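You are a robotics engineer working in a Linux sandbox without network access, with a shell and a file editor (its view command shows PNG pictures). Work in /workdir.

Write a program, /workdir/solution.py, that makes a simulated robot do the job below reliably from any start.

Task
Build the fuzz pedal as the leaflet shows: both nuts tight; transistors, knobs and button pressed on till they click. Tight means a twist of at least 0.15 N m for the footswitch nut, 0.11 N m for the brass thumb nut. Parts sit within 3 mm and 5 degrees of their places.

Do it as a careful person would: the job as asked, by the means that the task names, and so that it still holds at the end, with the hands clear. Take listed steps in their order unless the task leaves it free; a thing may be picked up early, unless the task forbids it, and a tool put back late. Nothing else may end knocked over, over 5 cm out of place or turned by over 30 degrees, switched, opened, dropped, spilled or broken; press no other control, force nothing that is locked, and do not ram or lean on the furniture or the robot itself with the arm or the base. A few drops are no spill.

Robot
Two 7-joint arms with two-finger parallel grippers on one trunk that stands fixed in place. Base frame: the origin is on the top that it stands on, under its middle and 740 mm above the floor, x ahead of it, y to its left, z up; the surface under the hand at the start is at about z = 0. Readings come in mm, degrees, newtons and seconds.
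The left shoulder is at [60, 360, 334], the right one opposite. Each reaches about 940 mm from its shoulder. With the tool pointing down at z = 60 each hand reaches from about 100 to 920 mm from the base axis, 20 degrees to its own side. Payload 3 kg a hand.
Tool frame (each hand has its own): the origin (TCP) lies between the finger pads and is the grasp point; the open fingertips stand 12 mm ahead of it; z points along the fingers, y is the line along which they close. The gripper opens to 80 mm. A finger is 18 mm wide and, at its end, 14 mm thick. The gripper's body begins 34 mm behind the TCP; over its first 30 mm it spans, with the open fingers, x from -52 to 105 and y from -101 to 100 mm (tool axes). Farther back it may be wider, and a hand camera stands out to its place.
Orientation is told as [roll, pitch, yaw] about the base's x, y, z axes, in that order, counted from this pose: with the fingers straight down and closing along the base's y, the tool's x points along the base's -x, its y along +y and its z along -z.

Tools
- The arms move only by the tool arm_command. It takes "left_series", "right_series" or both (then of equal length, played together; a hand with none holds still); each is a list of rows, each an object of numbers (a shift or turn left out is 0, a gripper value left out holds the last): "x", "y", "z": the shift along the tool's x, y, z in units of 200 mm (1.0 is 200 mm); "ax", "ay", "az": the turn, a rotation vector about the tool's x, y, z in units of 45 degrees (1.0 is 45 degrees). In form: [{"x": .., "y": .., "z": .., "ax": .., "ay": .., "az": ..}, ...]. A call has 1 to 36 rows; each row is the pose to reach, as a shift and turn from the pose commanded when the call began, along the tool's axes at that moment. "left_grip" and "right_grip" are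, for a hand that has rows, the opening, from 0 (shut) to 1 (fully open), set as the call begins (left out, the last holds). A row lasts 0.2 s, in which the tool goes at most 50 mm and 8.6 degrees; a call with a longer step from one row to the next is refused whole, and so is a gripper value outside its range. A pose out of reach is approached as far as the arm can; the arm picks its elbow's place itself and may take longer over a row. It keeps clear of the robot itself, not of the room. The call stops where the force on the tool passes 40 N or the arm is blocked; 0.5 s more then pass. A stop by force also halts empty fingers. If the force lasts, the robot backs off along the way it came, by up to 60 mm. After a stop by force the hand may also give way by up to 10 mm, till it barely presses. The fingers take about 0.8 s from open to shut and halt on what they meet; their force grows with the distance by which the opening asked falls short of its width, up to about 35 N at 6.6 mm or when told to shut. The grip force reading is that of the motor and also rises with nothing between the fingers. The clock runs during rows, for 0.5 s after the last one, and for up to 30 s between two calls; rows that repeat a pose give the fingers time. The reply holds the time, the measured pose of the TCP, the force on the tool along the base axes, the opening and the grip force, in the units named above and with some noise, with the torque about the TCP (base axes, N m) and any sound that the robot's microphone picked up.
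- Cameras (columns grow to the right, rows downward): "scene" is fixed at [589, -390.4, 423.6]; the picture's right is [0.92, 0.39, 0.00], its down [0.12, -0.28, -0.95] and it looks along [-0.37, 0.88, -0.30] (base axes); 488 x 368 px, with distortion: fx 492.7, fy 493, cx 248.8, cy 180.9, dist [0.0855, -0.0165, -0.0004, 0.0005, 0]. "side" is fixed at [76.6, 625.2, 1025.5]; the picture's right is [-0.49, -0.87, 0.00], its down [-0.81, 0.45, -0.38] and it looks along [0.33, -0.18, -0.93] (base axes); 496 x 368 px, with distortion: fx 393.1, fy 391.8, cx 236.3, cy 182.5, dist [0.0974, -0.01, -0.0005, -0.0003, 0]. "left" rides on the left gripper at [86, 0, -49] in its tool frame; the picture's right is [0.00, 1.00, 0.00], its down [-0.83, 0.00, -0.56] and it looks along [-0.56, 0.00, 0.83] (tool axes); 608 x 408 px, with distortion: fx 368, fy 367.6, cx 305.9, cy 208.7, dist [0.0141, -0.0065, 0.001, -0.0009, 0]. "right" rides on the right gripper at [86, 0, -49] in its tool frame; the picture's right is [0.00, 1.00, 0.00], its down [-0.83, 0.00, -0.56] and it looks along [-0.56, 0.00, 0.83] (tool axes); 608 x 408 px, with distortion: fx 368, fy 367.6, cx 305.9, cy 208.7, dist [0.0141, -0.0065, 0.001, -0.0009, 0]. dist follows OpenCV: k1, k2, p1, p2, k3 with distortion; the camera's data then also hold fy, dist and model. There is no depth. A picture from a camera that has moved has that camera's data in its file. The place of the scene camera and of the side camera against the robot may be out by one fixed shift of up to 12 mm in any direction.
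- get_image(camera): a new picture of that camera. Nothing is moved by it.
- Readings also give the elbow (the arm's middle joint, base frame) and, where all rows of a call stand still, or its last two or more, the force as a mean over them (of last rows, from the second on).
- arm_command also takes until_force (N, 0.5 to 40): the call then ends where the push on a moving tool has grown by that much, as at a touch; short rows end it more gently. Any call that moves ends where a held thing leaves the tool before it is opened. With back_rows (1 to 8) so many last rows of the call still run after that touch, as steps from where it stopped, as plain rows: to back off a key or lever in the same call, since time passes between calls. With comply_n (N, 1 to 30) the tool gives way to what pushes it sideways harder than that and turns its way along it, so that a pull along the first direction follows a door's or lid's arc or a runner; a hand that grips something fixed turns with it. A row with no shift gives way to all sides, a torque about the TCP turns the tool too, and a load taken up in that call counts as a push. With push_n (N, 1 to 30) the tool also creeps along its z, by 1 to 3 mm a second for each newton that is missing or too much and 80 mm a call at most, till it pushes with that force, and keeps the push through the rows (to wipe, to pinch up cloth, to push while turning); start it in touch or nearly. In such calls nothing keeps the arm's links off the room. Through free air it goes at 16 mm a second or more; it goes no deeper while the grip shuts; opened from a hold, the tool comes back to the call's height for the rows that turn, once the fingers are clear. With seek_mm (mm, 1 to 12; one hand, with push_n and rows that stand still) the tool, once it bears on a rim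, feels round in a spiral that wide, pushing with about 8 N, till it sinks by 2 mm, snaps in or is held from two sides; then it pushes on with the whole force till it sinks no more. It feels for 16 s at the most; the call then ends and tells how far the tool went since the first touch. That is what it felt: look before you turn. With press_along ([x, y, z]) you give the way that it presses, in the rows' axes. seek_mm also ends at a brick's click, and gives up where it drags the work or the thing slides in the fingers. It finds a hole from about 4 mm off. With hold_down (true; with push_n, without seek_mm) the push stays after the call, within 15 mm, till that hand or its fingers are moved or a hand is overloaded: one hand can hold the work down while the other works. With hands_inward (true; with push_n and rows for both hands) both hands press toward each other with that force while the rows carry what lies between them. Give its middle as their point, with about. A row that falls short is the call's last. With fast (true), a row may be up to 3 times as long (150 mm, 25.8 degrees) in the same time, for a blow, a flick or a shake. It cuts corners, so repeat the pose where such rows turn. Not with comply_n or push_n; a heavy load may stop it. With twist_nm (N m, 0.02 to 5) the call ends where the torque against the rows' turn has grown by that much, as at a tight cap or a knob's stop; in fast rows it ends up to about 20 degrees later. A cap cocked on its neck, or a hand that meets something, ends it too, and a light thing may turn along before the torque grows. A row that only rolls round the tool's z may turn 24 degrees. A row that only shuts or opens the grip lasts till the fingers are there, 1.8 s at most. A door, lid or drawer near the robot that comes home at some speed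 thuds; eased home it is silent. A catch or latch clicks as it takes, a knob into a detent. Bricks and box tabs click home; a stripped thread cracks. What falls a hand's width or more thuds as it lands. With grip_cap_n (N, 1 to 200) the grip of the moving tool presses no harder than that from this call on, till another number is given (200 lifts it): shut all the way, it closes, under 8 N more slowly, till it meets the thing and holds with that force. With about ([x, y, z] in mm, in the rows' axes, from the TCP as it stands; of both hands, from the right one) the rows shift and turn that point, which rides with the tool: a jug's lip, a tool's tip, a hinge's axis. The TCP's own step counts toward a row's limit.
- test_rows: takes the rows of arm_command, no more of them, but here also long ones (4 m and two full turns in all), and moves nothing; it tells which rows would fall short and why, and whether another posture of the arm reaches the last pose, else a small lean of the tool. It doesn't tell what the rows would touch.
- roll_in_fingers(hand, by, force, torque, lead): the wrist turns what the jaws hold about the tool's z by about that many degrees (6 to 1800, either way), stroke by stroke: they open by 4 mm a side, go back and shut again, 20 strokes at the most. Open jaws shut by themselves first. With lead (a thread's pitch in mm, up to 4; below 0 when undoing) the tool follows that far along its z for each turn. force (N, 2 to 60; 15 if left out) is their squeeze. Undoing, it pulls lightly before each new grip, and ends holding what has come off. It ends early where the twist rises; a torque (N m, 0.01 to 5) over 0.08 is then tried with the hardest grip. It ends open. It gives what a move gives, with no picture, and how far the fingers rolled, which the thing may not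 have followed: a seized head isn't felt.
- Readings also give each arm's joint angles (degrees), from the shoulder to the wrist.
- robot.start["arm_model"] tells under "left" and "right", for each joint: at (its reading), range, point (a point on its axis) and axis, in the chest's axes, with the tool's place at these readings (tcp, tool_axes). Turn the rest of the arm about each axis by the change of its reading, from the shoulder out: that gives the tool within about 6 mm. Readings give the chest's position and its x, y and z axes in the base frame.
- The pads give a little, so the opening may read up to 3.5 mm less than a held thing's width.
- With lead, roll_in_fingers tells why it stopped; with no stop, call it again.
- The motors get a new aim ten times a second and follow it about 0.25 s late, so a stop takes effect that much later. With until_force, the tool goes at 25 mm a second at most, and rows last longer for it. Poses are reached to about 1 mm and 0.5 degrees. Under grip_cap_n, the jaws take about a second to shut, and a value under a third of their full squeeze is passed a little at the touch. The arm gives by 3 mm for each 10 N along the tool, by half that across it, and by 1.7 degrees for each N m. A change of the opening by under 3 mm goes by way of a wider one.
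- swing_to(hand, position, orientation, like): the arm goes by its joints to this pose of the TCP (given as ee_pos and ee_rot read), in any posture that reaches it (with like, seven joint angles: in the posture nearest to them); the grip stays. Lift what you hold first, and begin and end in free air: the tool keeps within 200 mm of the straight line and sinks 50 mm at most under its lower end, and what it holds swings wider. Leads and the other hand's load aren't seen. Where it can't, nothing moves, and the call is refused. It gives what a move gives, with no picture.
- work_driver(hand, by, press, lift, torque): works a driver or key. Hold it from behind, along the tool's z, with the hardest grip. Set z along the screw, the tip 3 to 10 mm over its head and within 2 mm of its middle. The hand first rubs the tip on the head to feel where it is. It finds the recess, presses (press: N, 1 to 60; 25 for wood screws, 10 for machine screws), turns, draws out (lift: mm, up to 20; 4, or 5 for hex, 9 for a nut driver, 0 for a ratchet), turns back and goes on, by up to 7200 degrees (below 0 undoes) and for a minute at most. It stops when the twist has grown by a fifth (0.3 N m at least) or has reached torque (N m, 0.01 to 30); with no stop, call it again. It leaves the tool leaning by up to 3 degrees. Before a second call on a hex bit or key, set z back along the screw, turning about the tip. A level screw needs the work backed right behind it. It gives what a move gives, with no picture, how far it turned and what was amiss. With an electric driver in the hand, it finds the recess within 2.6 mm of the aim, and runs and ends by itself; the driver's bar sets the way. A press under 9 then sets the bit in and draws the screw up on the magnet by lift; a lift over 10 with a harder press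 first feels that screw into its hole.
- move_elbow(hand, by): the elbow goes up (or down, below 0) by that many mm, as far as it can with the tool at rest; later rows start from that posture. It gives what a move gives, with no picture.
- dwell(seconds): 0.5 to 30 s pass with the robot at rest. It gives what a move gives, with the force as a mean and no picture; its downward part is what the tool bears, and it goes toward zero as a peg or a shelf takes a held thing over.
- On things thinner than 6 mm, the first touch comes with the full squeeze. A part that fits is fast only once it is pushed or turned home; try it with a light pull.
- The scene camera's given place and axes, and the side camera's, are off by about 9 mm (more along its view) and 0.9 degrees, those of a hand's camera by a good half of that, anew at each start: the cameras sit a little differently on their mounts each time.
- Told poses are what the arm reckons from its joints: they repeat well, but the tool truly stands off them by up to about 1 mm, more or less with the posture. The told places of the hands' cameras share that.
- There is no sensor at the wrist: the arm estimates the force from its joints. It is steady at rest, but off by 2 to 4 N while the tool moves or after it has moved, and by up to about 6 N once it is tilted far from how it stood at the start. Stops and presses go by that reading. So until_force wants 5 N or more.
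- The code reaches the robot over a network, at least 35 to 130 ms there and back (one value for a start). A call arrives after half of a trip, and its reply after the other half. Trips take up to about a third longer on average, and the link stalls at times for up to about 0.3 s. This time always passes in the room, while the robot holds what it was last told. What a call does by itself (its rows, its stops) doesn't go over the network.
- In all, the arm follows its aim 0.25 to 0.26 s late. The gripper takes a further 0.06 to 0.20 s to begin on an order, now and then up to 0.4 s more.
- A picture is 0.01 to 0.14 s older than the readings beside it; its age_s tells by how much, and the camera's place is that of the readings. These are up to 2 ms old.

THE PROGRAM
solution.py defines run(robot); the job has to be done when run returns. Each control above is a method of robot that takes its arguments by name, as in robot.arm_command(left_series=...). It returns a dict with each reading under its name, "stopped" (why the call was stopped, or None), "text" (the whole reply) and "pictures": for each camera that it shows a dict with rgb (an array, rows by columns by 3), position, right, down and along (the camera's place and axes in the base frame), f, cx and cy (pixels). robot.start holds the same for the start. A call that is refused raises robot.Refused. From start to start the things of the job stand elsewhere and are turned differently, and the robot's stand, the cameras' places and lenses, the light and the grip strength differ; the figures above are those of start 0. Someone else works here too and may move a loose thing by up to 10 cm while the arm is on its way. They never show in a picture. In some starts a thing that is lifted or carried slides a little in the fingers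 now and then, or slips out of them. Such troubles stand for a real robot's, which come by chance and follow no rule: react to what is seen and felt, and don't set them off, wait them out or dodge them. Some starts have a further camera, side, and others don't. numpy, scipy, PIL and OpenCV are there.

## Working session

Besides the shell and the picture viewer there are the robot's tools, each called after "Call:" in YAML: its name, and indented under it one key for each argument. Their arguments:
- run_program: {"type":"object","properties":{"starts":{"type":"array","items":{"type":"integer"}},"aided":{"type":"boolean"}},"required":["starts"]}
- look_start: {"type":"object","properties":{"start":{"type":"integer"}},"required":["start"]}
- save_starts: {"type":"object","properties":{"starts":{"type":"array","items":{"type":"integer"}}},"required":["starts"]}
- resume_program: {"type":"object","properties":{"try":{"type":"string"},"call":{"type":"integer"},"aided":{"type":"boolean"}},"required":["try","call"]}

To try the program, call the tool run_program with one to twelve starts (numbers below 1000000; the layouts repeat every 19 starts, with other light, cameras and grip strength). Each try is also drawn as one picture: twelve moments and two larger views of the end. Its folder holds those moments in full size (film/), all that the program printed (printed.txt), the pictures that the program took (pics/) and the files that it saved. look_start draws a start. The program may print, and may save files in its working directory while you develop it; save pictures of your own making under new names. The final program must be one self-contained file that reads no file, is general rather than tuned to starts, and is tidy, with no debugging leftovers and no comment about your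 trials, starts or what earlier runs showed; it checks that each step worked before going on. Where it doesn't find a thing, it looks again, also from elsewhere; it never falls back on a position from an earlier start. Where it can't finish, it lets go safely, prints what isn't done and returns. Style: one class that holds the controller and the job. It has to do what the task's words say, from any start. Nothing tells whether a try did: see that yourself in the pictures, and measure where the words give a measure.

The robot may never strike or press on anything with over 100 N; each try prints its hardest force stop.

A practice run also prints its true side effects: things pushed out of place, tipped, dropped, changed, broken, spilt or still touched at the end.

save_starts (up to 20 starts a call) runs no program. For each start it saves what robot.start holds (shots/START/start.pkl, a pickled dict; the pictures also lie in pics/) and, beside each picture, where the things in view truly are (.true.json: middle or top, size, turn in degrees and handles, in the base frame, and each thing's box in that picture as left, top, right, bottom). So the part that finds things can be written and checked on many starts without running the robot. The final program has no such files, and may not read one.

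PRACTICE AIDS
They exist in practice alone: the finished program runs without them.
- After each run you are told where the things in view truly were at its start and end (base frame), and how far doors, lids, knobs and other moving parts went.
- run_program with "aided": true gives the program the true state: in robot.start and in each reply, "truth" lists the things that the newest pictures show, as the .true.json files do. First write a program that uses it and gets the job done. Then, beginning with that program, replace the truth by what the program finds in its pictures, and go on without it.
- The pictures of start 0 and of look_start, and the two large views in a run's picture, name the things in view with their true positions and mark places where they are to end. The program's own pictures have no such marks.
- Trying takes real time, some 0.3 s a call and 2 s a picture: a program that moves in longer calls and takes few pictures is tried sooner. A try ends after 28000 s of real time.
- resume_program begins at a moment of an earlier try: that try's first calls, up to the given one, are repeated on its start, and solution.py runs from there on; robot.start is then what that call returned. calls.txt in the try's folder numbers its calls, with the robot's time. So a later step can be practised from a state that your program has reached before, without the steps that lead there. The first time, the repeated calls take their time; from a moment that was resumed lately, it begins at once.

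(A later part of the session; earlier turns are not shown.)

```bash
cd /workdir; cat src/40_find.py
```

```text
    # ---------------------------------------------------------------- finding

    def colours(self, view, points):
        """The picture's colours at the points, and which of the points are in it."""
        pixels = self.project(view, points.reshape(-1, 3))
        ahead = carry(inverse(view.tool @ view.arm.camera), points.reshape(-1, 3))[:, 2] > 20
        inside = self.framed(view, pixels, 1) & ahead
        columns, rows = np.round(pixels * inside[:, None]).astype(int).T
        return view.rgb[rows, columns].reshape(points.shape), inside.reshape(points.shape[:-1])

    def step_between(self, views, one, other, measure, full):
        """For each row of points, how much of it shows a step in a measure of colour from one side to the other."""
        total = 0
        for view in views:
            (first, seen), (second, seen_too) = self.colours(view, one), self.colours(view, other)
            total += (np.clip((measure(second) - measure(first)) / full, -1, 1) * seen * seen_too).mean(-1)
        return total

    def find_room(self, views):
        """Find the blue wall beside the table and the leaflet that stands on it."""
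        def blueness(rgb):
            return (rgb[..., 2] - rgb[..., 0]) / (rgb.sum(-1) + 30)

        def brightness(rgb):
            return np.log(rgb.sum(-1) + 20)

        ends = np.arange(480.0, 1100, 1.5)
        edge = np.stack(np.broadcast_arrays(np.arange(150.0, 620, 10), ends[:, None], 0), -1)
        steps = sum(self.step_between(views, edge - (0, gap, 0), edge + (0, gap, 0), blueness, 0.08) for gap in (2.5, 8, 30))
        self.wall = ends[steps.argmax()] + WALL_GAP

        def outline(inset):
            slope = np.array([np.sin(LEAFLET_LEAN), 0, np.cos(LEAFLET_LEAN)])
            return np.array([slope * inset + (0, across, 0) for across in np.linspace(-200, 200, 30)]
                            + [slope * up + (0, side * (210 - inset), 0) for side in BOTH for up in np.linspace(10, 280, 15)])

        best = (530, self.wall - 420, 0)
        for spans, pitch, inset in (((120, 200, 6), (8, 8, 3), 7), ((12, 16, 3), (2, 2, 1), 3)):
            axes = [np.arange(middle - span, middle + span + 0.1, step) for middle, span, step in zip(best, spans, pitch)]
            tries = np.stack(np.meshgrid(*axes), -1).reshape(-1, 3)
            poses = np.array([frame(yaw=yaw) for yaw in axes[2]])[np.searchsorted(axes[2], tries[:, 2])]
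            poses[:, :2, 3] = tries[:, :2]
            steps = self.step_between(views, carry(poses, outline(-inset)), carry(poses, outline(inset)), brightness, 0.3)
            best = tries[steps.argmax()]
        self.leaflet = frame(best[0] - 3, best[1], 0, best[2])
        self.trace('room', self.wall, best, steps.max())

    def look_round(self):
        """Raise the hands over all that stands on the table, then look for the wall and the leaflet."""
        left = self.arms[0]
        for arm in self.arms:
            self.move(arm, frame(z=max(0, 400 - arm.pose[2, 3])) @ arm.aim)
            if arm.pose[0, 3] > 560:
                self.move(arm, frame(560 - arm.pose[0, 3]) @ arm.aim)
        self.wall = max(self.wall, left.pose[1, 3] + 115)
        views = []
        for yaw in (0, 90):
            poses = [frame(x, y, z, yaw + turn) @ DOWN for x in (330, 380) for y in (250, 300) for z in (400, 440)
                     for turn in (-10, 0, 10)]
            if self.go(left, poses) is not None:
                views.append(self.look(left))
        self.find_room(views)
        return views

    @staticmethod
    def camera_pose(picture):
        pose = frame(*picture['position'])
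        pose[:3, :3] = Rotation.from_matrix(np.c_[picture['right'], picture['down'], picture['along']]).as_matrix()
        return pose

    def open_to(self, eye, spots):
        """Which spots on the table are not behind an arm's column, the mast or the leaflet."""
        rays = spots[:, None] + np.array([0.02, 0.06, 0.12, 0.2, 0.3, 0.45, 0.6, 0.8])[:, None] * (eye - spots)[:, None]
        gaps = [length(rays[..., :2] - arm.shoulder[:2]) - 70 for arm in self.arms]
        return np.min(gaps + [self.room_gap(rays)], (0, 2)) > 0

    def table_spots(self, middle=None, radius=np.inf, pitch=25):
        """Spots of the table where parts may lie, near a point if one is given."""
        spots = np.array([(x, y, 8.0) for x in np.arange(20, self.leaflet[0, 3] + 80, pitch)
                          for y in np.arange(self.wall - 30, self.wall - 720, -pitch)])
        near = True if middle is None else length(spots[:, :2] - middle[:2]) < radius
        return spots[(self.room_gap(spots) > 8) & near]

    def survey(self, spots, turn=0):
        """Take pictures till nearly all of the spots have been seen from two sides."""
        cells = np.unique(np.round(spots[:, :2] / 120), axis=0) * 120
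        choices = []
        for arm in self.arms:
            poses = [self.aimed(arm, np.r_[cell, 0], (0, -45, 310), yaw + turn, lean)
                     for cell in cells for yaw in range(0, 360, 45) for lean in (8, 26)]
            view = self.blank(arm)
            for cost, number, posture in self.options(arm, poses, margin=25):
                view.tool = poses[number]
                eye = (view.tool @ arm.camera)[:3, 3]
                pixels = self.project(view, spots)
                seen = self.framed(view, pixels * (1, 1.2), 22) & (length(spots - eye) < 1.5 * eye[2])
                seen[seen] = self.open_to(eye, spots[seen])
                sides = (eye - spots) / length(eye - spots)[:, None]
                choices.append(SimpleNamespace(arm=arm, posture=posture, cost=cost, seen=seen, sides=sides))
        taken, views = [], []
        while choices and len(views) < 16:
            def gain(choice):
                known = sum(old.seen * np.clip(length(old.sides - choice.sides) / 0.5, 0.2, 0.55) for old in taken) + 0 * choice.seen
                worth = (choice.seen * np.where(known == 0, 2, known < 0.6)).sum()
                idle = np.abs(choice.arm.q - choice.arm.parked).max() < 0.3
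                return worth / (4 + 0.5 * choice.cost + length(choice.posture - choice.arm.q) + 2 * idle) * (worth > 7)
            gains = [gain(choice) for choice in choices]
            if max(gains) == 0:
                break
            choice = choices.pop(int(np.argmax(gains)))
            if self.travel(choice.arm, choice.posture):
                taken.append(choice)
                views.append(self.look(choice.arm))
        self.trace('survey', len(views), [t.arm.name[0] for t in taken], np.bincount(sum(t.seen for t in taken)))
        return views

    @staticmethod
    def tints(view):
        """For each colour, how surely (0 to 255) each pixel has it, judged against the grey of the table."""
        if view.tints is None:
            rgb = view.rgb + 4
            small = cv2.resize(view.rgb, None, fx=0.25, fy=0.25, interpolation=cv2.INTER_AREA).astype(np.uint8)
            around = cv2.resize(cv2.medianBlur(small, 21), rgb.shape[1::-1]).astype(np.float32) + 4
            cast = np.median(rgb[::8, ::8] / rgb[::8, ::8].mean(2, keepdims=True), (0, 1))
            red, green, blue = np.moveaxis(np.log(rgb / cast), -1, 0)
            ratio = np.log(rgb / around)
            level = ratio.mean(2)

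            def ramp(values, low, high):
                return np.clip((values - low) / (high - low), 0, 1)

            tints = {'red': ramp(red - green, 0.25, 0.5) * ramp(green - blue, 0.45, 0.25),
                     'yellow': ramp(green - blue, 0.3, 0.6) * ramp(red - green, -0.05, 0.08),
                     'green': ramp(green - red, 0.12, 0.3) * ramp(green - blue, 0, 0.1),
                     'blue': ramp(blue - red, 0.3, 0.6) * ramp(blue - green, 0.1, 0.25),
                     'dark': ramp(level, -0.15, -0.5), 'light': ramp(level, 0.05, 0.25),
                     'odd': ramp(np.abs(level) + 2 * np.ptp(ratio, axis=2), 0.1, 0.35)}
            tints.update({'plain': 1 - np.max([tints[name] for name in ('red', 'yellow', 'green', 'blue')], 0),
                          'table': 1 - tints['odd'], 'not dark': 1 - tints['dark'], 'not light': 1 - tints['light']})
            view.tints = {name: (255 * values).astype(np.uint8) for name, values in tints.items()}
        return view.tints

    def tinted(self, view, colour, points):
        pixels = self.project(view, points)
        inside = self.framed(view, pixels, 1)
        columns, rows = np.moveaxis(np.round(pixels).astype(int) * inside[..., None], -1, 0)
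        return np.where(inside, self.tints(view)[colour][rows, columns] / 255, 0.5)

    def painted(self, view, kind, poses, least=0.0):
        """How well the picture has the colours of a kind of thing at each of the poses."""
        scores = np.ones(len(poses))
        for colour, patch in PAINT[kind]:
            points, live = self.edges([patch], max(patch[3] / 4, 4))[:, :3], scores > least
            scores[live] *= 0.1 + 0.9 * self.tinted(view, colour, carry(poses[live], points)).mean(-1)
        return scores

    def proposals(self, view, kind, spots, height):
        """The poses near the spots at which the picture looks most like a kind of thing, with their scores."""
        colour, (_, x, y, radius, _, z, _) = PAINT[kind][0]
        turns = range(0, 360 // len(SYMMETRY[kind]), 6) if kind in SYMMETRY else (0,)
        steps = np.arange(-12, 12.1, 4 if kind in SYMMETRY else 2)
        points = (spots[:, None] * (1, 1, 0) + [(u, v, height) for u in steps for v in steps]).reshape(-1, 3)
        for u, v in ((radius, 0), (0, radius)):
            points = points[self.tinted(view, colour, points[:, None] + [(u, v, z), (-u, -v, z)]).max(1, initial=0) > 0.55]
        points = points[::len(points) * len(turns) // 30000 + 1]
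        poses = np.tile([frame(yaw=turn) @ frame(-x, -y) for turn in turns], (len(points), 1, 1))
        poses[:, :3, 3] += np.repeat(points, len(turns), 0)
        scores, found = self.painted(view, kind, poses, 0.2), []
        while len(found) < (3 if kind in SYMMETRY else 6) and scores.max(initial=0) > 0.2:
            found.append((scores.max(), poses[scores.argmax()]))
            scores[length(poses[:, :3, 3] - found[-1][1][:3, 3]) < 16] = 0
        return found

    def judge(self, thing, views):
        """Fit the thing in each view that shows it; gives how like it the pictures are, from 0 to 1."""
        results, known, label = [], thing.pose, 0.0
        middle = carry(known, np.array([[0, 0, 8.0]]))
        for view in views:
            eye = (view.tool @ view.arm.camera)[:3, 3]
            if not (self.framed(view, self.project(view, middle), 14)[0] and self.in_sight(view, middle, thing)[0]
                    and self.open_to(eye, middle)[0]):
                continue
            thing.pose = known
            self.search(view, thing, 6 if view.arm.calibrated else 14, SEARCH_TURNS.get(thing.kind, (0,)))
            share, count = self.fit([thing], [view], (3, 3, 0 if view.arm.calibrated else 8, 0, 0, 3), reaches=(3, 1.5, 1.5))
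            paint = self.painted(view, thing.kind, thing.pose[None])[0]
            results.append((share * np.sqrt(paint), (count + 1) / length(eye - middle[0]) ** 2, thing.pose))
            if thing.kind == 'battery':
                reds = self.colours(view, carry(thing.pose, np.array([LABEL, LABEL * (-1, -1, 1)])))[0][..., 0].sum(1)
                label += share * (reds[0] - reds[1]) / (reds.sum() + 1)
        if not results:
            return 0.0
        scores, weights, poses = zip(*results)
        best = poses[np.argmax(np.power(scores, 3) * weights)]
        thing.pose = frame(*best[:2, 3], known[2, 3], heading(best) + 180 * (label < 0))
        return np.average(scores, weights=np.multiply(weights, scores) + 1e-12) * len(scores) / (len(scores) + 0.3)

    def overlaps(self, thing):
        """Whether a known thing takes up the place of this one."""
        for other in self.known(thing):
            for one, two in ((thing, other), (other, thing)):
                form, _, _, a, b, _, _ = SHAPES[one.kind][0]
                local = (inverse(one.pose) @ two.pose)[:2, 3]
                if solid(*(np.abs(local) - (a, b))) < 4 if form == 'box' else length(local) < a + 4:
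                    return True
        return False

    def detect(self, things, views, spots):
        """Give a pose to those of the things that the views show near the spots."""
        shown = [spots[self.in_sight(view, spots) & self.open_to((view.tool @ view.arm.camera)[:3, 3], spots)]
                 for view in views]
        for kinds in (LARGE, ('battery', 'footswitch'), PAINT.keys() - SYMMETRY.keys()):
            candidates = []
            heights = {thing.kind: 0 if thing.seat is None else thing.seat[2, 3] for thing in things
                       if thing.kind in kinds and thing.pose is None}
            for kind, height in heights.items():
                found = [each for view, seen in zip(views, shown) for each in self.proposals(view, kind, seen, height)]
                tried = []
                for _, pose in sorted(found, key=lambda proposal: -proposal[0]):
                    candidate = SimpleNamespace(kind=kind, pose=pose)
                    if len(tried) < 10 and not self.overlaps(candidate) and all(
                            length(offset(pose, old) * (1, 1, 0, 0, 0, 0.5)) > 9 for old in tried):
                        tried.append(pose)
                        candidate.score = self.judge(candidate, views)
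                        candidates.append(candidate)
            for candidate in sorted(candidates, key=lambda candidate: -candidate.score):
                missing = [thing for thing in things if thing.kind == candidate.kind and thing.pose is None]
                if missing and candidate.score > 0.4 and not self.overlaps(candidate):
                    self.put(missing[0], candidate.pose)
                    self.trace('found', candidate.kind, candidate.score, candidate.pose[:3, 3], heading(candidate.pose))
            self.candidates = getattr(self, 'candidates', []) + candidates

    def known(self, but=None):
        """The things whose places are known and that are in no hand."""
        return [thing for thing in self.things if thing.pose is not None and thing is not but
                and all(thing is not arm.load for arm in self.arms)]

    def put(self, thing, pose):
        """Note a thing's place, and that of all that is built together with it."""
        thing.pose = pose
        if thing.seat is not None:
            for other in self.things:
                if other.seat is not None:
                    other.pose = pose @ inverse(thing.seat) @ other.seat

    def lose(self, thing, near=None):
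        """Forget where a thing is, with all that is built together with it."""
        near = thing.pose[:3, 3] if near is None else near
        for other in self.things:
            if other is thing or other.seat is not None and thing.seat is not None:
                other.pose, other.near = None, near

    def missing(self):
        """The parts to look for: the lost loose ones, and the topmost large one of a lost pedal."""
        lost = [thing for thing in self.things if thing.pose is None and thing.kind in HOLDS]
        built = [thing for kind in LARGE for thing in lost if thing.kind == kind and thing.seat is not None]
        return built[:1] + [thing for thing in lost if thing.seat is None]

    def find_all(self):
        """Look the whole table over, and calibrate the cameras on a large part."""
        views = self.look_round()
        spots = self.table_spots()
        close = self.survey(spots)
        self.detect([thing for thing in self.things if thing.kind in LARGE], close, spots)
        for arm in sorted(self.arms, key=lambda arm: arm is not close[-1].arm):
            if any(view.arm is arm for view in close):
                self.calibrate(arm)
        self.find_room([view for view in views + close if view.arm.calibrated] or views)
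        for thing in self.known():
            self.judge(thing, close)
            self.put(thing, thing.pose)
        self.detect(self.things, close, spots)

    def find_missing(self):
        """Look for lost parts, first round where they were and then all over the table."""
        for radius, turn in ((135, 0), (np.inf, 15), (np.inf, 30)):
            if self.missing():
                spots = np.unique(np.vstack([self.table_spots(thing.near, radius) for thing in self.missing()]), axis=0)
                views = self.survey(spots, turn)
                self.detect(self.missing() + [thing for thing in self.things if thing.kind not in HOLDS], views, spots)
        if self.missing():
            raise RuntimeError(f'the {self.missing()[0].kind} is nowhere to be seen')
```

```bash
cd /workdir; cat src/50_handle.py
```

```text
    # ---------------------------------------------------------------- handling

    def go(self, arm, poses):
        """Travel to the handiest of the tool poses; gives its number, or None."""
        for _, number, posture in self.options(arm, poses)[:3]:
            if self.travel(arm, posture):
                return number
        return None

    @staticmethod
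    def aimed(arm, target, spot, yaw, lean):
        """The tool pose, so turned and leant, from which the target lies at a spot of the camera's frame."""
        pose = frame(yaw=yaw) @ DOWN @ frame(pitch=lean)
        return frame(*(target - carry(pose @ arm.camera, np.array(spot, float)))) @ pose

    def calibration_poses(self, arm, thing, wanted):
        middle = carry(thing.pose, np.array([0, 0, 25.0 if thing.kind in LARGE else 10.0]))
        return [self.aimed(arm, middle, spot, yaw + turn, lean) for yaw, lean, spot in wanted for turn in (-25, 0, 25)]

    def calibrate(self, arm):
        """Find how the camera sits on the hand, from views of one part from several sides."""
        def merit(thing):
            reachable = {number // 3 for _, number, _ in self.options(arm, self.calibration_poses(arm, thing, CALIBRATION_VIEWS))}
            return (len(reachable) + 2 * (thing.kind == 'cover') + 2 * (thing.kind in LARGE)) * (len(reachable) >= 4)

        merits = [(merit(thing), thing) for thing in self.known() if thing.kind in SYMMETRY]
        for _, thing in sorted((each for each in merits if each[0]), key=lambda each: -each[0]):
            known, views, guides, wanted = thing.pose, [], [], list(CALIBRATION_VIEWS)
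            while wanted:
                number = self.go(arm, self.calibration_poses(arm, thing, wanted))
                if number is None:
                    break
                wanted.pop(number // 3)
                view = self.look(arm)
                self.search(view, thing, 28, (-4, 0, 4))
                share, count = self.fit([thing], [view], (8, 8, 8, 0.7, 0.7, 3), reaches=(10, 6, 4, 2.5, 1.5))
                if share > 0.65 and count > 80:
                    views.append(view)
                    guides.append(inverse(view.tool @ arm.camera) @ thing.pose)
                thing.pose = known
            if len(views) >= 4:
                camera = arm.camera
                self.fit([thing], views, (20, 20, 1, 0, 0, 5), (5, 5, 5, 1, 1, 1), (80, 20, 6), guides)
                share, _ = self.fit([thing], views, (2, 2, 1, 0, 0, 1), (2, 2, 2, 0.5, 0.5, 0.5))
                self.trace('calibrated', arm.name, thing.kind, len(views), share, offset(camera, arm.camera))
                if share > 0.65:
                    self.put(thing, frame(*thing.pose[:2, 3], known[2, 3], heading(thing.pose)))
                    arm.calibrated = True
                    return
                arm.camera, thing.pose = camera, known

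    def locate(self, thing, views, radius=0.0):
        """Measure a thing in close views, searching within the radius; a setback if it is not there."""
        if thing.seat is not None:
            thing.pose = frame(z=thing.seat[2, 3] - thing.pose[2, 3]) @ thing.pose
        known = thing.pose
        if radius:
            self.search(views[-1], thing, radius, SEARCH_TURNS.get(thing.kind, (0,)))
        share, count = self.fit([thing], views, self.sliding(thing, 3, 0.5, 3), reaches=(5, 3, 2, 1.5, 1.5))
        self.trace('locate', thing.kind, share, count, offset(known, thing.pose))
        if share < 0.45 or count < 20:
            self.lose(thing)
            raise RuntimeError(f'the {thing.kind} is not where it was')
        self.put(thing, thing.pose)

    @staticmethod
    def sliding(thing, across, up, turn):
        """The spread, along and about its own axes, of a thing that can only slide and turn on the table."""
        upright = np.abs(thing.pose[2, :3])
        return np.r_[across + (up - across) * upright, turn * upright]

    def vantage(self, arm, posture, thing):
        """Of the postures beside this one, the one from which the thing shows best, with no load hanging over it."""
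        tool, view = self.links(arm, posture)[0, 7], self.blank(arm)
        shifts = np.array([(-back, aside, 0) for back in (0, 35, 70, 105) for aside in (0, -55, 55, -110, 110)])
        poses = np.array([frame(*carry(frame(yaw=heading(tool)), shift)) @ tool for shift in shifts])
        postures, reached = self.follow(arm, np.tile(posture, (len(poses), 1)), poses)
        merits = reached * (self.arm_gap(arm, postures) > 15) * (1 - length(shifts * (1, 1.5, 0) + (35, 0, 0)) / 400)
        for number in np.flatnonzero(merits):
            view.tool = poses[number]
            over = arm.load and (np.abs((inverse(thing.pose) @ view.tool)[:2, 3]) < np.add(SHAPES[thing.kind][0][3:5], 12)).all()
            merits[number] *= len(self.outline(view, thing, step=3)[0]) * (0.6 if over else 1)
        return postures[merits.argmax()] if merits.any() else posture

    def blank(self, arm):
        return self.make_view(arm, self.robot.start['pictures'][arm.name])

    @staticmethod
    def grips(kind, fetching=False):
        """The ways to hold a part: the tool's pose in its frame, the width between the pads, and a cost."""
        found = []
        for number, (x, y, tips, width, turns) in enumerate(HOLDS[kind][:None if fetching else 1]):
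            for lean, ahead in LEANS[:None if fetching else 1]:
                tool = frame(ahead * np.sign(lean)) @ DOWN @ frame(pitch=lean)
                height = max(tips - carry(tool, np.array([(9, 0, 12), (-9, 0, 12)]))[:, 2].min(),
                             2.5 - carry(tool, HAND_CORNERS)[:, 2].min())
                found += [SimpleNamespace(pose=frame(x, y, height, turn) @ tool, width=width,
                                          cost=(abs(lean) + abs(x)) / 20 + ahead + 0.3 * number) for turn in turns]
        return found

    def holds(self, kind, places, grips, play, things):
        """The ways, clear of the things, to hold a part at one of the places with one of the grips."""
        places = np.array([place @ frame(yaw=turn) for place in places for turn in SYMMETRY.get(kind, ANY_TURN)])
        found = []
        for grip in grips:
            tools = places @ grip.pose
            gaps = np.min([self.hand_gap(above(tools, rise), grip.width + play, things)
                           for rise in ((0, 10, 25) if tools[:, 2, 2].max() > -0.99 else (0,))], 0)
            found += [SimpleNamespace(grip=grip, place=place, tool=tool, cost=grip.cost + 6 / (gap + 1))
                      for place, tool, gap in zip(places, tools, gaps) if gap > 0.7]
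        return found

    def stances(self, arm, holds, start=None):
        """The holds that the arm can take, each with the posture over it, cheapest first."""
        found = [SimpleNamespace(**{**vars(holds[i]), 'cost': holds[i].cost + cost, 'posture': posture})
                 for cost, i, posture in self.options(arm, [hold.tool for hold in holds], HOVER, start=start)]
        return sorted(found, key=lambda stance: stance.cost)

    def plan(self, thing, places, fetching=False):
        """The cheapest way to take the thing and to put it at one of the places with the same grip."""
        holds, plans = self.holds(thing.kind, [thing.pose], self.grips(thing.kind, fetching), 10, self.known(thing)), []
        for arm in self.arms if places else ():
            takes = {}
            for take in self.stances(arm, holds):
                takes.setdefault(id(take.grip), take)
            idle = np.abs(arm.q - arm.parked).max() < 0.3
            for take in list(takes.values())[:4]:
                for put in self.stances(arm, self.holds(thing.kind, places, [take.grip], 5, self.known(thing)), take.posture)[:1]:
                    cost = take.cost + put.cost + 1.5 * idle + 3 * (not arm.calibrated)
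                    plans.append(SimpleNamespace(cost=cost, thing=thing, arm=arm, take=take, put=put))
        return min(plans, key=lambda plan: plan.cost, default=None)

    def reach(self, arm, posture):
        if not self.travel(arm, posture):
            raise RuntimeError('the arm found no way')

    def check_grip(self, arm, view):
        """See whether the held part has slid in the fingers, and note where it is now."""
        thing = arm.load
        thing.pose = view.tool @ thing.grip
        before = self.fit([thing], [view], (0.2, 0.2, 0.2, 0, 0, 0), reaches=(2, 1.5))[0]
        shifts = np.array([(x, 0, z) for x in np.arange(-3, 3.1, 0.5) for z in np.arange(-1, 10, 0.5)]) @ view.tool[:3, :3].T
        thing.pose = view.tool @ thing.grip
        thing.pose = frame(*shifts[(self.match(view, thing, thing.pose, shifts, 0) - 0.01 * length(shifts)).argmax()]) @ thing.pose
        pinch = np.abs(thing.grip[1, :3])
        share, count = self.fit([thing], [view], np.r_[1 - 0.8 * pinch, 3 * pinch])
        self.trace('grip', thing.kind, before, share, count, offset(thing.grip, inverse(view.tool) @ thing.pose))
        if share > max(before + 0.2, 0.5) and count > 20:
            self.trace('SLID')
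            thing.grip = inverse(view.tool) @ thing.pose

    def pick(self, plan):
        """Look at the thing from close by, take it and lift it."""
        thing, arm, grip, width = plan.thing, plan.arm, plan.take.grip.pose, plan.take.grip.width
        self.trace('pick', thing.kind, arm.name, plan.cost, offset(np.eye(4), grip))
        if not arm.calibrated:
            self.calibrate(arm)
        self.put(thing, plan.take.place)
        self.reach(arm, self.vantage(arm, plan.take.posture, thing))
        views = [self.look(arm)]
        self.locate(thing, views, 12)
        if self.hand_gap([thing.pose @ grip], width + 10, self.known(thing))[0] < 0.2:
            raise RuntimeError(f'there is no room for this grip on the {thing.kind}')
        clear = carry(thing.pose, self.cloud(thing.kind))[:, 2].max() + 20 - (thing.pose @ grip)[2, 3]
        self.move(arm, above(thing.pose @ grip, HOVER), above(thing.pose @ grip, clear), opening=width + 10)
        self.locate(thing, views + [self.look(arm)])
        self.move(arm, above(thing.pose @ grip, clear - 2), thing.pose @ grip, until_force=10)
        if length(offset(thing.pose @ grip, arm.pose)[:3]) > 2.5:
            raise RuntimeError(f'the fingers met something on the way to the {thing.kind}')
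        self.move(arm, opening=0)
        self.trace('gripped', offset(thing.pose @ grip, arm.pose), arm.gap, arm.force)
        if not width - 3.5 < arm.gap < width + 1.5:
            self.move(arm, opening=width + 10)
            self.lose(thing)
            raise RuntimeError(f'the fingers did not close on the {thing.kind}')
        thing.grip, thing.width, thing.origin, arm.load = inverse(arm.pose) @ thing.pose, arm.gap, thing.pose, thing
        share, count = self.fit([thing], [self.look(arm)], self.sliding(thing, 1.5, 0, 2))
        self.trace('in hand', share, count, offset(thing.origin, thing.pose))
        thing.grip = inverse(arm.pose) @ thing.pose
        self.move(arm, above(arm.aim, HOVER))

    def placings(self, arm, places):
        """The stances in which the arm can put its load at one of the places."""
        grip = SimpleNamespace(pose=inverse(arm.load.grip), width=arm.gap, cost=0)
        return self.stances(arm, self.holds(arm.load.kind, places, [grip], 5, self.known()), arm.q)

    def release(self, arm):
        thing, arm.load = arm.load, None
        self.put(thing, arm.pose @ thing.grip)
        self.move(arm, opening=arm.gap + 5)
        self.move(arm, above(arm.aim, HOVER))

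    def set_down(self, arm, places):
        """Put the load on the table, at the handiest of the places where nothing is in its way."""
        thing, tried = arm.load, []
        for stance in self.placings(arm, places):
            if len(tried) == 3 or any(length(stance.place[:3, 3] - old) < 10 for old in tried):
                continue
            tried.append(stance.place[:3, 3])
            if not self.travel(arm, stance.posture):
                continue
            self.check_grip(arm, self.look(arm))
            home = stance.place @ inverse(thing.grip)
            self.move(arm, above(home, HOVER), above(home, 10), frame(z=-3) @ home, until_force=7)
            if arm.pose[2, 3] - home[2, 3] < 4:
                self.release(arm)
                return self.put(thing, stance.place)
            self.move(arm, above(home, HOVER))
        raise RuntimeError(f'the {thing.kind} could not be put down')

    def free_places(self, thing, near, apart=0.0, yaw=0.0):
        """Handy places with room for the thing and the fingers; first those so far from a point, and so turned."""
        floor = np.ones((500, 500), np.uint8)
        for other in self.known(thing):
            cells = carry(other.pose, self.cloud(other.kind, 8))[:, :2] / 3 + 150
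            cv2.fillConvexPoly(floor, cv2.convexHull(cells.astype(np.int32)), 0)
        floor = 3 * cv2.distanceTransform(floor, cv2.DIST_L2, 5)
        spots = np.array([(x, y) for x in range(170, 470, 15) for y in np.arange(self.wall - 640, self.wall - 110, 15)])
        turns = range(-180, 180, 30) if len(SYMMETRY.get(thing.kind, ())) == 1 else (0,)
        places = np.tile([frame(yaw=yaw + turn) for turn in turns], (len(spots), 1, 1))
        places[:, :2, 3] = np.repeat(spots, len(turns), 0)
        a, b = SHAPES[thing.kind][0][3:5]
        sole = [(x, y, 90) for x in np.linspace(-a, a, int(a / 6) + 2) for y in np.linspace(-b, b, int(b / 6) + 2)]
        columns, rows, _ = np.moveaxis(carry(places, np.array(sole)) / 3 + 150, -1, 0).astype(int)
        room = floor[rows, columns].min(1)
        cramped = (130 - self.room_gap(carry(places, np.array([(-a, 0, 90), (a, 0, 90)]))).min(1)).clip(0)
        merit = np.minimum(room, 40) - 0.5 * cramped - 0.1 * np.abs(length(places[:, :2, 3] - near[:2]) - apart)
        merit = np.where(room > 14, merit - 0.05 * np.abs(np.tile(turns, len(spots))), -np.inf)
        found = []
        while len(found) < 10 and np.isfinite(merit.max()):
            found.append(places[merit.argmax()])
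            merit[length(carry(places, np.array([(a, 0, 0)]))[:, 0] - carry(found[-1], np.array([a, 0, 0]))) < 50] = -np.inf
        return found

    def shift(self, thing, places, suits=lambda place: True):
        """Move a loose thing to one of the first places that suit; False if there is no way to."""
        places = list(islice(filter(suits, places), 3))
        plan = self.plan(thing, places, True)
        if plan:
            self.pick(plan)
            self.set_down(plan.arm, [plan.put.place])
        return bool(plan)

    def make_room(self, thing):
        """Move away a loose neighbour that keeps the hand from the thing; False if none can be moved."""
        def takes(things):
            holds = self.holds(thing.kind, [thing.pose], self.grips(thing.kind, True), 10, things)
            return any(self.stances(arm, holds) for arm in self.arms)

        loose = [other for other in self.known(thing) if other.kind in HOLDS and other.seat is None]
        loose.sort(key=lambda other: length(carry(other.pose, self.cloud(other.kind, 8)) - thing.pose[:3, 3]).min())
        fixed = [other for other in self.known(thing) if all(other is not each for each in loose)]
        if not takes(fixed):
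            return False
        for other in loose[::-1]:
            if takes(fixed + [other]):
                fixed.append(other)
        blockers = [other for other in loose if all(other is not each for each in fixed)]
        return any(self.shift(other, self.free_places(other, thing.pose[:3, 3], 280)) for other in blockers)

    def roll_room(self, arm, posture, pose):
        """How far the tool can roll back and forth at a pose near a posture, in degrees."""
        room = []
        for way in (-10, 10):
            turned, now = 0, posture
            while True:
                now, reached = self.follow(arm, now, pose @ frame(yaw=turned + way))
                if not reached[0] or abs(now[0, 6]) > 2.6 or self.arm_gap(arm, now)[0] < 12 or abs(turned) == 140:
                    break
                turned += way
            room.append(turned)
        return room
```

```bash
cd /workdir; cat src/60_job.py; cat dev/dev0.py dev/full.py dev/ed.py
```

```text
    # ---------------------------------------------------------------- the job

    def lower(self, arm, home, force):
        """Go straight down till home or a touch; gives how far short of home it ended, and whether a click came."""
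        reply = self.move(arm, frame(z=home[2, 3] - arm.pose[2, 3] - 0.3 * force - 1.5) @ arm.aim, step=5, until_force=force)
        self.trace('down', force, offset(home, arm.pose), arm.force)
        return arm.pose[2, 3] - home[2, 3], 'snap' in reply['text'] or 'click' in reply['text']

    def feel_in(self, arm, home, step, forces):
        """Lower the held part into its seat, trying close by where it meets a rim."""
        for x, y in PECKS:
            if x or y:
                self.settle(arm, frame(z=short + 2.5) @ home @ frame(x, y))
            for force in forces:
                short, clicked = self.lower(arm, home, force)
                if clicked or short < 2:
                    return short, clicked
        raise RuntimeError(f'the {step.kind} did not go in')

    def lay(self, arm, home, step):
        self.feel_in(arm, home, step, (7,))
        self.release(arm)

    def press(self, arm, home, step):
        short, clicked = self.feel_in(arm, home, step, (7, 13))
        for force in (13, 19, 26):
            if not clicked:
                short, clicked = self.lower(arm, home, force)
        if not clicked:
            raise RuntimeError(f'the {step.kind} did not click')
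        self.release(arm)

    def screw(self, arm, home, step):
        """Run the nut down its thread, stroke by stroke, till three strokes in a row meet the twist of a tight nut."""
        width = HOLDS[step.kind][0][3]
        self.move(arm, frame(z=home[2, 3] - arm.pose[2, 3] + 4) @ arm.aim, step=5, until_force=20)
        self.trace('on thread', offset(home, arm.pose), arm.force)
        if arm.pose[2, 3] - home[2, 3] > 7:
            raise RuntimeError(f'the {step.kind} did not meet its thread')
        back, forth = self.roll_room(arm, arm.q, home)
        self.roll(arm, back)
        if arm.load:
            host = self.host(step)
            arm.load.seat, arm.load.pose, arm.load = host.seat @ step.seat, host.pose @ step.seat, None
        start, turned, stops = frame(z=home[2, 3] - arm.aim[2, 3] + 0.5) @ arm.aim, 0.0, 0
        while stops < 3:
            if turned > 3400:
                raise RuntimeError(f'the {step.kind} did not get tight')
            reply = self.roll(arm, forth - back, 0, twist_nm=TIGHT[step.kind] + 0.04)
            done, held = (offset(start, arm.pose)[5] + 40) % 360 - 40, abs(arm.gap - width + 1) < 2.5
            self.trace('stroke', forth - back, done, turned, bool(reply['stopped']), arm.pose[2, 3] - home[2, 3], arm.twist, arm.gap)
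            self.roll(arm, -done, width + 6)
            if not held:
                raise RuntimeError(f'the fingers did not close on the {step.kind}')
            self.move(arm, start)
            turned += max(done, 40)
            stops = stops + 1 if reply['stopped'] and done < 60 else 0
        self.move(arm, above(arm.aim, HOVER))

    def approach(self, arm, step):
        """Bring the hand just over the step's seat; gives the tool pose with the part home."""
        host, grip = self.host(step), self.grips(step.kind)[0]
        seats = [host.pose @ step.seat]
        stances = self.placings(arm, seats) if arm.load else self.stances(arm, self.holds(step.kind, seats, [grip], 6, [host]))
        if not stances:
            raise RuntimeError(f'the hand cannot get at the seat of the {step.kind}')
        if step.way == 'screw':
            stances = sorted(stances[:8], key=lambda each: each.cost - np.ptp(self.roll_room(arm, each.posture, each.tool)) / 40)
        seat = inverse(host.pose) @ stances[0].place

        def home():
            return host.pose @ seat @ (inverse(arm.load.grip) if arm.load else grip.pose)

        self.reach(arm, self.vantage(arm, stances[0].posture, host))
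        views = [self.look(arm)]
        self.locate(host, views, 12)
        if arm.load:
            self.check_grip(arm, views[-1])
        self.move(arm, frame(z=HOVER) @ home(), frame(z=step.entry + 6) @ home(), opening=None if arm.load else grip.width + 6)
        views.append(self.look(arm))
        self.locate(host, views)
        if arm.load:
            self.check_grip(arm, views[-1])
        self.settle(arm, frame(z=step.entry + 3) @ home())
        self.trace('over', offset(home(), arm.pose))
        return home()

    def confirm(self, arm, thing, step):
        """See that the part sits in its seat, and count it as built in."""
        host, known = self.host(step), thing.pose
        seat = min((step.seat @ frame(yaw=turn) for turn in SYMMETRY.get(thing.kind, ANY_TURN)),
                   key=lambda pose: abs(offset(host.pose @ pose, known)[5]))
        thing.pose = host.pose @ seat
        self.move(arm, self.links(arm, self.vantage(arm, arm.q, thing))[0, 7])
        view = self.look(arm)
        if step.way == 'screw':
            self.locate(host, [view], 6)
            thing.pose = frame(z=1.5) @ host.pose @ seat
        spread = (0.3, 0.3, 4, 0, 0, 0) if step.way == 'screw' else (1.5, 1.5, 1, 0, 0, 2)
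        share, count = self.fit([thing], [view], spread, reaches=(6, 4, 2.5, 1.5))
        error = offset(host.pose @ seat, thing.pose)
        self.trace('confirm', thing.kind, share, count, error)
        if step.way == 'screw' and (share < 0.3 or error[2] > 1.5):
            thing.pose = host.pose @ seat
            raise RuntimeError(f'the {step.kind} is not all the way down')
        if share < 0.3 or length(error[:3]) > 3:
            self.lose(thing)
            raise RuntimeError(f'the {step.kind} is not in its seat')
        thing.seat = host.seat @ seat @ nudge(error * (1, 1, 0, 0, 0, 1) * (thing.kind in LARGE))
        self.put(host, host.pose)

    def host(self, step):
        return next(thing for thing in self.things if thing.kind == step.host)

    def workable(self, place):
        """Whether the arms can do all the steps with ease on a base at this place."""
        if not self.fittings:
            built = [SimpleNamespace(kind='base', pose=np.eye(4))]
            for step in STEPS:
                seat = next(thing.pose for thing in built if thing.kind == step.host) @ step.seat
                self.fittings.append([hold.tool for hold in self.holds(step.kind, [seat], self.grips(step.kind), 5, built)])
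                built.append(SimpleNamespace(kind=step.kind, pose=seat))
        return all(any(sum(cost < 5 + self.whim for cost, _, _ in self.options(arm, place @ np.array(tools), HOVER, 20))
                       >= (10 if step.way == 'screw' else 1) for arm in self.arms) for step, tools in zip(STEPS, self.fittings))

    def lay_out(self):
        """Move the bare base to a handier place if it stands where the arms cannot work on it."""
        base = self.things[0]
        for _ in range(3):
            if self.workable(base.pose):
                return
            places = self.free_places(base, base.pose[:3, 3], yaw=heading(base.pose))
            if not self.shift(base, places, self.workable) and not self.make_room(base):
                return

    def fetch(self, step):
        """Take a loose part for the step in a grip that allows to fit it; gives the arm."""
        loose = [thing for thing in self.things if thing.kind == step.kind and thing.seat is None]
        seat = self.host(step).pose @ step.seat

        def suits(place):
            known, thing.pose = thing.pose, place
            plan, thing.pose = self.plan(thing, [seat]), known
            return plan

        for _ in range(6):
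            plans = [plan for plan in (self.plan(thing, [seat]) for thing in loose) if plan]
            if plans:
                plan = min(plans, key=lambda plan: plan.cost)
                self.pick(plan)
                return plan.arm
            for thing in loose:
                if self.shift(thing, self.free_places(thing, seat[:3, 3], yaw=heading(seat)), suits) or self.make_room(thing):
                    break
            else:
                break
        raise RuntimeError(f'the {step.kind} is out of reach')

    def do_step(self, step):
        self.find_missing()
        if step is STEPS[0]:
            self.lay_out()
        thing = next(thing for thing in self.things if thing.kind == step.kind)
        if step.way == 'screw' and thing.seat is not None:
            arm = min(self.arms, key=lambda arm: np.abs(arm.q - arm.parked).max() < 0.3)
        else:
            arm = self.fetch(step)
            thing = arm.load
        getattr(self, step.way)(arm, self.approach(arm, step), step)
        self.confirm(arm, thing, step)

    def recover(self):
        """Draw the hands up out of the work and put back what they hold."""
        for arm in self.arms:
            if arm.pose[2, 3] < 130:
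                self.move(arm, above(arm.aim, 135 - arm.pose[2, 3]))
            if arm.load:
                thing, origin = arm.load, arm.load.origin
                thing.origin = None
                self.set_down(arm, self.free_places(thing, arm.pose[:3, 3]) if origin is None else [origin])

    def persist(self, action, *arguments):
        """Do something, starting afresh after each setback; gives the last setback if it never worked."""
        for attempt in range(ATTEMPTS):
            self.whim = min(attempt, 3)
            try:
                if attempt:
                    self.recover()
                action(*arguments)
                return None
            except (RuntimeError, self.robot.Refused) as setback:
                self.trace('SETBACK', setback)
                reason = setback
        return reason

    def park(self):
        for arm in sorted(self.arms, key=lambda arm: arm.pose[2, 3]):
            self.reach(arm, arm.parked)

    def build(self):
        todo = list(STEPS)
        trouble = self.persist(self.find_all)
        while todo and not trouble:
            self.trace('==== STEP', todo[0].kind)
            for arm in self.arms:
                arm.refused.clear()
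            trouble = self.persist(self.do_step, todo[0])
            if not trouble:
                todo.pop(0)
        if trouble:
            print(f'Not done: {", ".join(step.kind for step in todo)} ({trouble}).')
            self.persist(self.recover)
        self.persist(self.park)




import pickle,time
np.set_printoptions(suppress=True, precision=2, linewidth=200)
KIND={'pedal base':'base','pedal battery':'battery','fuzz circuit board':'board','spacer':'spacer','footswitch':'footswitch','pedal cover':'cover','transistor':'transistor','pedal knob':'knob','footswitch nut':'footswitch nut','brass thumb nut':'thumb nut','footswitch button':'button'}
def fmt(w):
    if isinstance(w,(float,np.floating)): return f'{w:.2f}'
    if isinstance(w,SimpleNamespace): return getattr(w,'name',getattr(w,'kind','?'))
    return str(w)
class Dev(PedalBuilder):
    n=0; calls=0; now=0; reply={}
    def trace(self,*words):
        if words[0]=='swing':
            arm,end=words[1:]
            if np.abs(arm.q-end).max()<0.06: return
            words=('swing ended elsewhere',arm.name,np.degrees(end).round(),np.degrees(arm.q).round())
        with open('trace.txt','a') as f: print(f'[{self.now:.0f}s #{self.calls} p{self.n-1}]',*map(fmt,words),file=f)
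    def log(self,*words):
        self.trace('LOG',*words)
    def call(self,control,**a):
        r=super().call(control,**a); self.calls+=1; self.now=r.get('t',0); self.reply=r
        if r['stopped'] and not ('changed by as much' in r['stopped'] or 'twist_nm' in a) or 'leant' in r['text'] or 'heard' in r['text'].lower() or 'click' in r['text'].lower() or 'thud' in r['text'].lower() or 'push_n' in a or control not in('arm_command','swing_to','dwell'):
            self.trace('  >',control,{k:v for k,v in a.items() if 'series' not in k},r['stopped'] and ('TOUCH' if 'changed by as much' in r['stopped'] else r['stopped']),'|',' / '.join(l for l in r['text'].split('\n') if not l.startswith(('left_','right_','chest','t:','stopped in','left joints','right joints'))))
        return r
    def look(self,arm):
        r=self.robot.get_image(camera=arm.name); pic=r['pictures'][arm.name]; self.calls+=1; self.truth=r.get('truth')
        for t in self.truth or []:
            if arm.load and KIND.get(t['name'])==arm.load.kind and length(t['centre']-arm.pose[:3,3])<45:
                mid=carry(arm.pose@arm.load.grip,np.array([0,0,t['size'][2]/2-.3])); d=(t['centre']-mid)@arm.pose[:3,:3]
                self.trace('    true in hand',d.round(1),'tilt',t['tilt'],'yaw',round((t['yaw']+90-heading(arm.pose@arm.load.grip)+180)%360-180))
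        d=dict(pic=pic,arm=arm.name,pose=arm.pose,gap=arm.gap,camera=arm.camera,truth=self.truth,things=[dict(vars(t)) for t in self.things],load=[t is arm.load for t in self.things])
        pickle.dump(d,open(f'shot_{self.n:03d}.pkl','wb')); self.n+=1
        return self.make_view(arm,pic)
    def save(self,name):
        pickle.dump(dict(things=self.things,wall=self.wall,leaflet=self.leaflet,arms=[(a.camera,a.calibrated,a.load,a.aim) for a in self.arms]),open(f'state_{name}.pkl','wb')); self.trace('saved',name)
    def restore(self,f):
        d=pickle.load(open(f,'rb')); self.things=d['things']; self.wall=d['wall']; self.leaflet=d['leaflet']
        for a,s in zip(self.arms,d['arms']): a.camera,a.calibrated,a.load,a.aim=s
    def tell(self,kind):
        for t in self.reply.get('truth') or self.truth or []:
            if KIND.get(t['name'])==kind: print('    truth',kind,t['centre'],t['yaw']+90,t['tilt'],t['foot_top_z'])
    def from_shot(self,f):
        d=pickle.load(open(f,'rb')); self.things=[SimpleNamespace(**t) for t in d['things']]
        arm=self.arms[d['arm']=='right']; arm.camera=d['camera']; arm.calibrated=True
        for t,l in zip(self.things,d['load']):
            if l: arm.load=t
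    def confirm(self,arm,thing,host,step):
        super().confirm(arm,thing,host,step)
        for t in self.truth or []:
            if KIND.get(t['name'])==thing.kind and length(t['centre'][:2]-thing.pose[:2,3])<12: self.trace('    true seat',thing.kind,(t['centre'][:2]-thing.pose[:2,3]).round(1),'foot',t['foot_top_z'][0],'want',thing.pose[2,3],'tilt',t['tilt'])
        self.save(f'{self.calls}')

def run(robot):
    pickle.dump(robot.start,open('start.pkl','wb'))
    b=Dev(robot); t0=time.time()
    try: b.build()
    finally: print('setbacks',open('trace.txt').read().count('SETBACK'),'real',round(time.time()-t0))
def sub(f,a,b,n=1):
    f={'H':'00_head','I':'10_init','A':'20_arm','S':'30_see','F':'40_find','G':'50_handle','J':'60_job'}.get(f,f); f=f if '/' in f else f'/workdir/src/{f}.py'
    s=open(f).read(); assert s.count(a)>=1,(f,a); open(f,'w').write(s.replace(a,b) if n==0 else s.replace(a,b,n))
def between(f,a,b,new):
    f={'H':'00_head','I':'10_init','A':'20_arm','S':'30_see','F':'40_find','G':'50_handle','J':'60_job'}.get(f,f); f=f if '/' in f else f'/workdir/src/{f}.py'
    s=open(f).read(); i=s.index(a); j=s.index(b,i) if b else len(s); open(f,'w').write(s[:i]+new+s[j:])
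```

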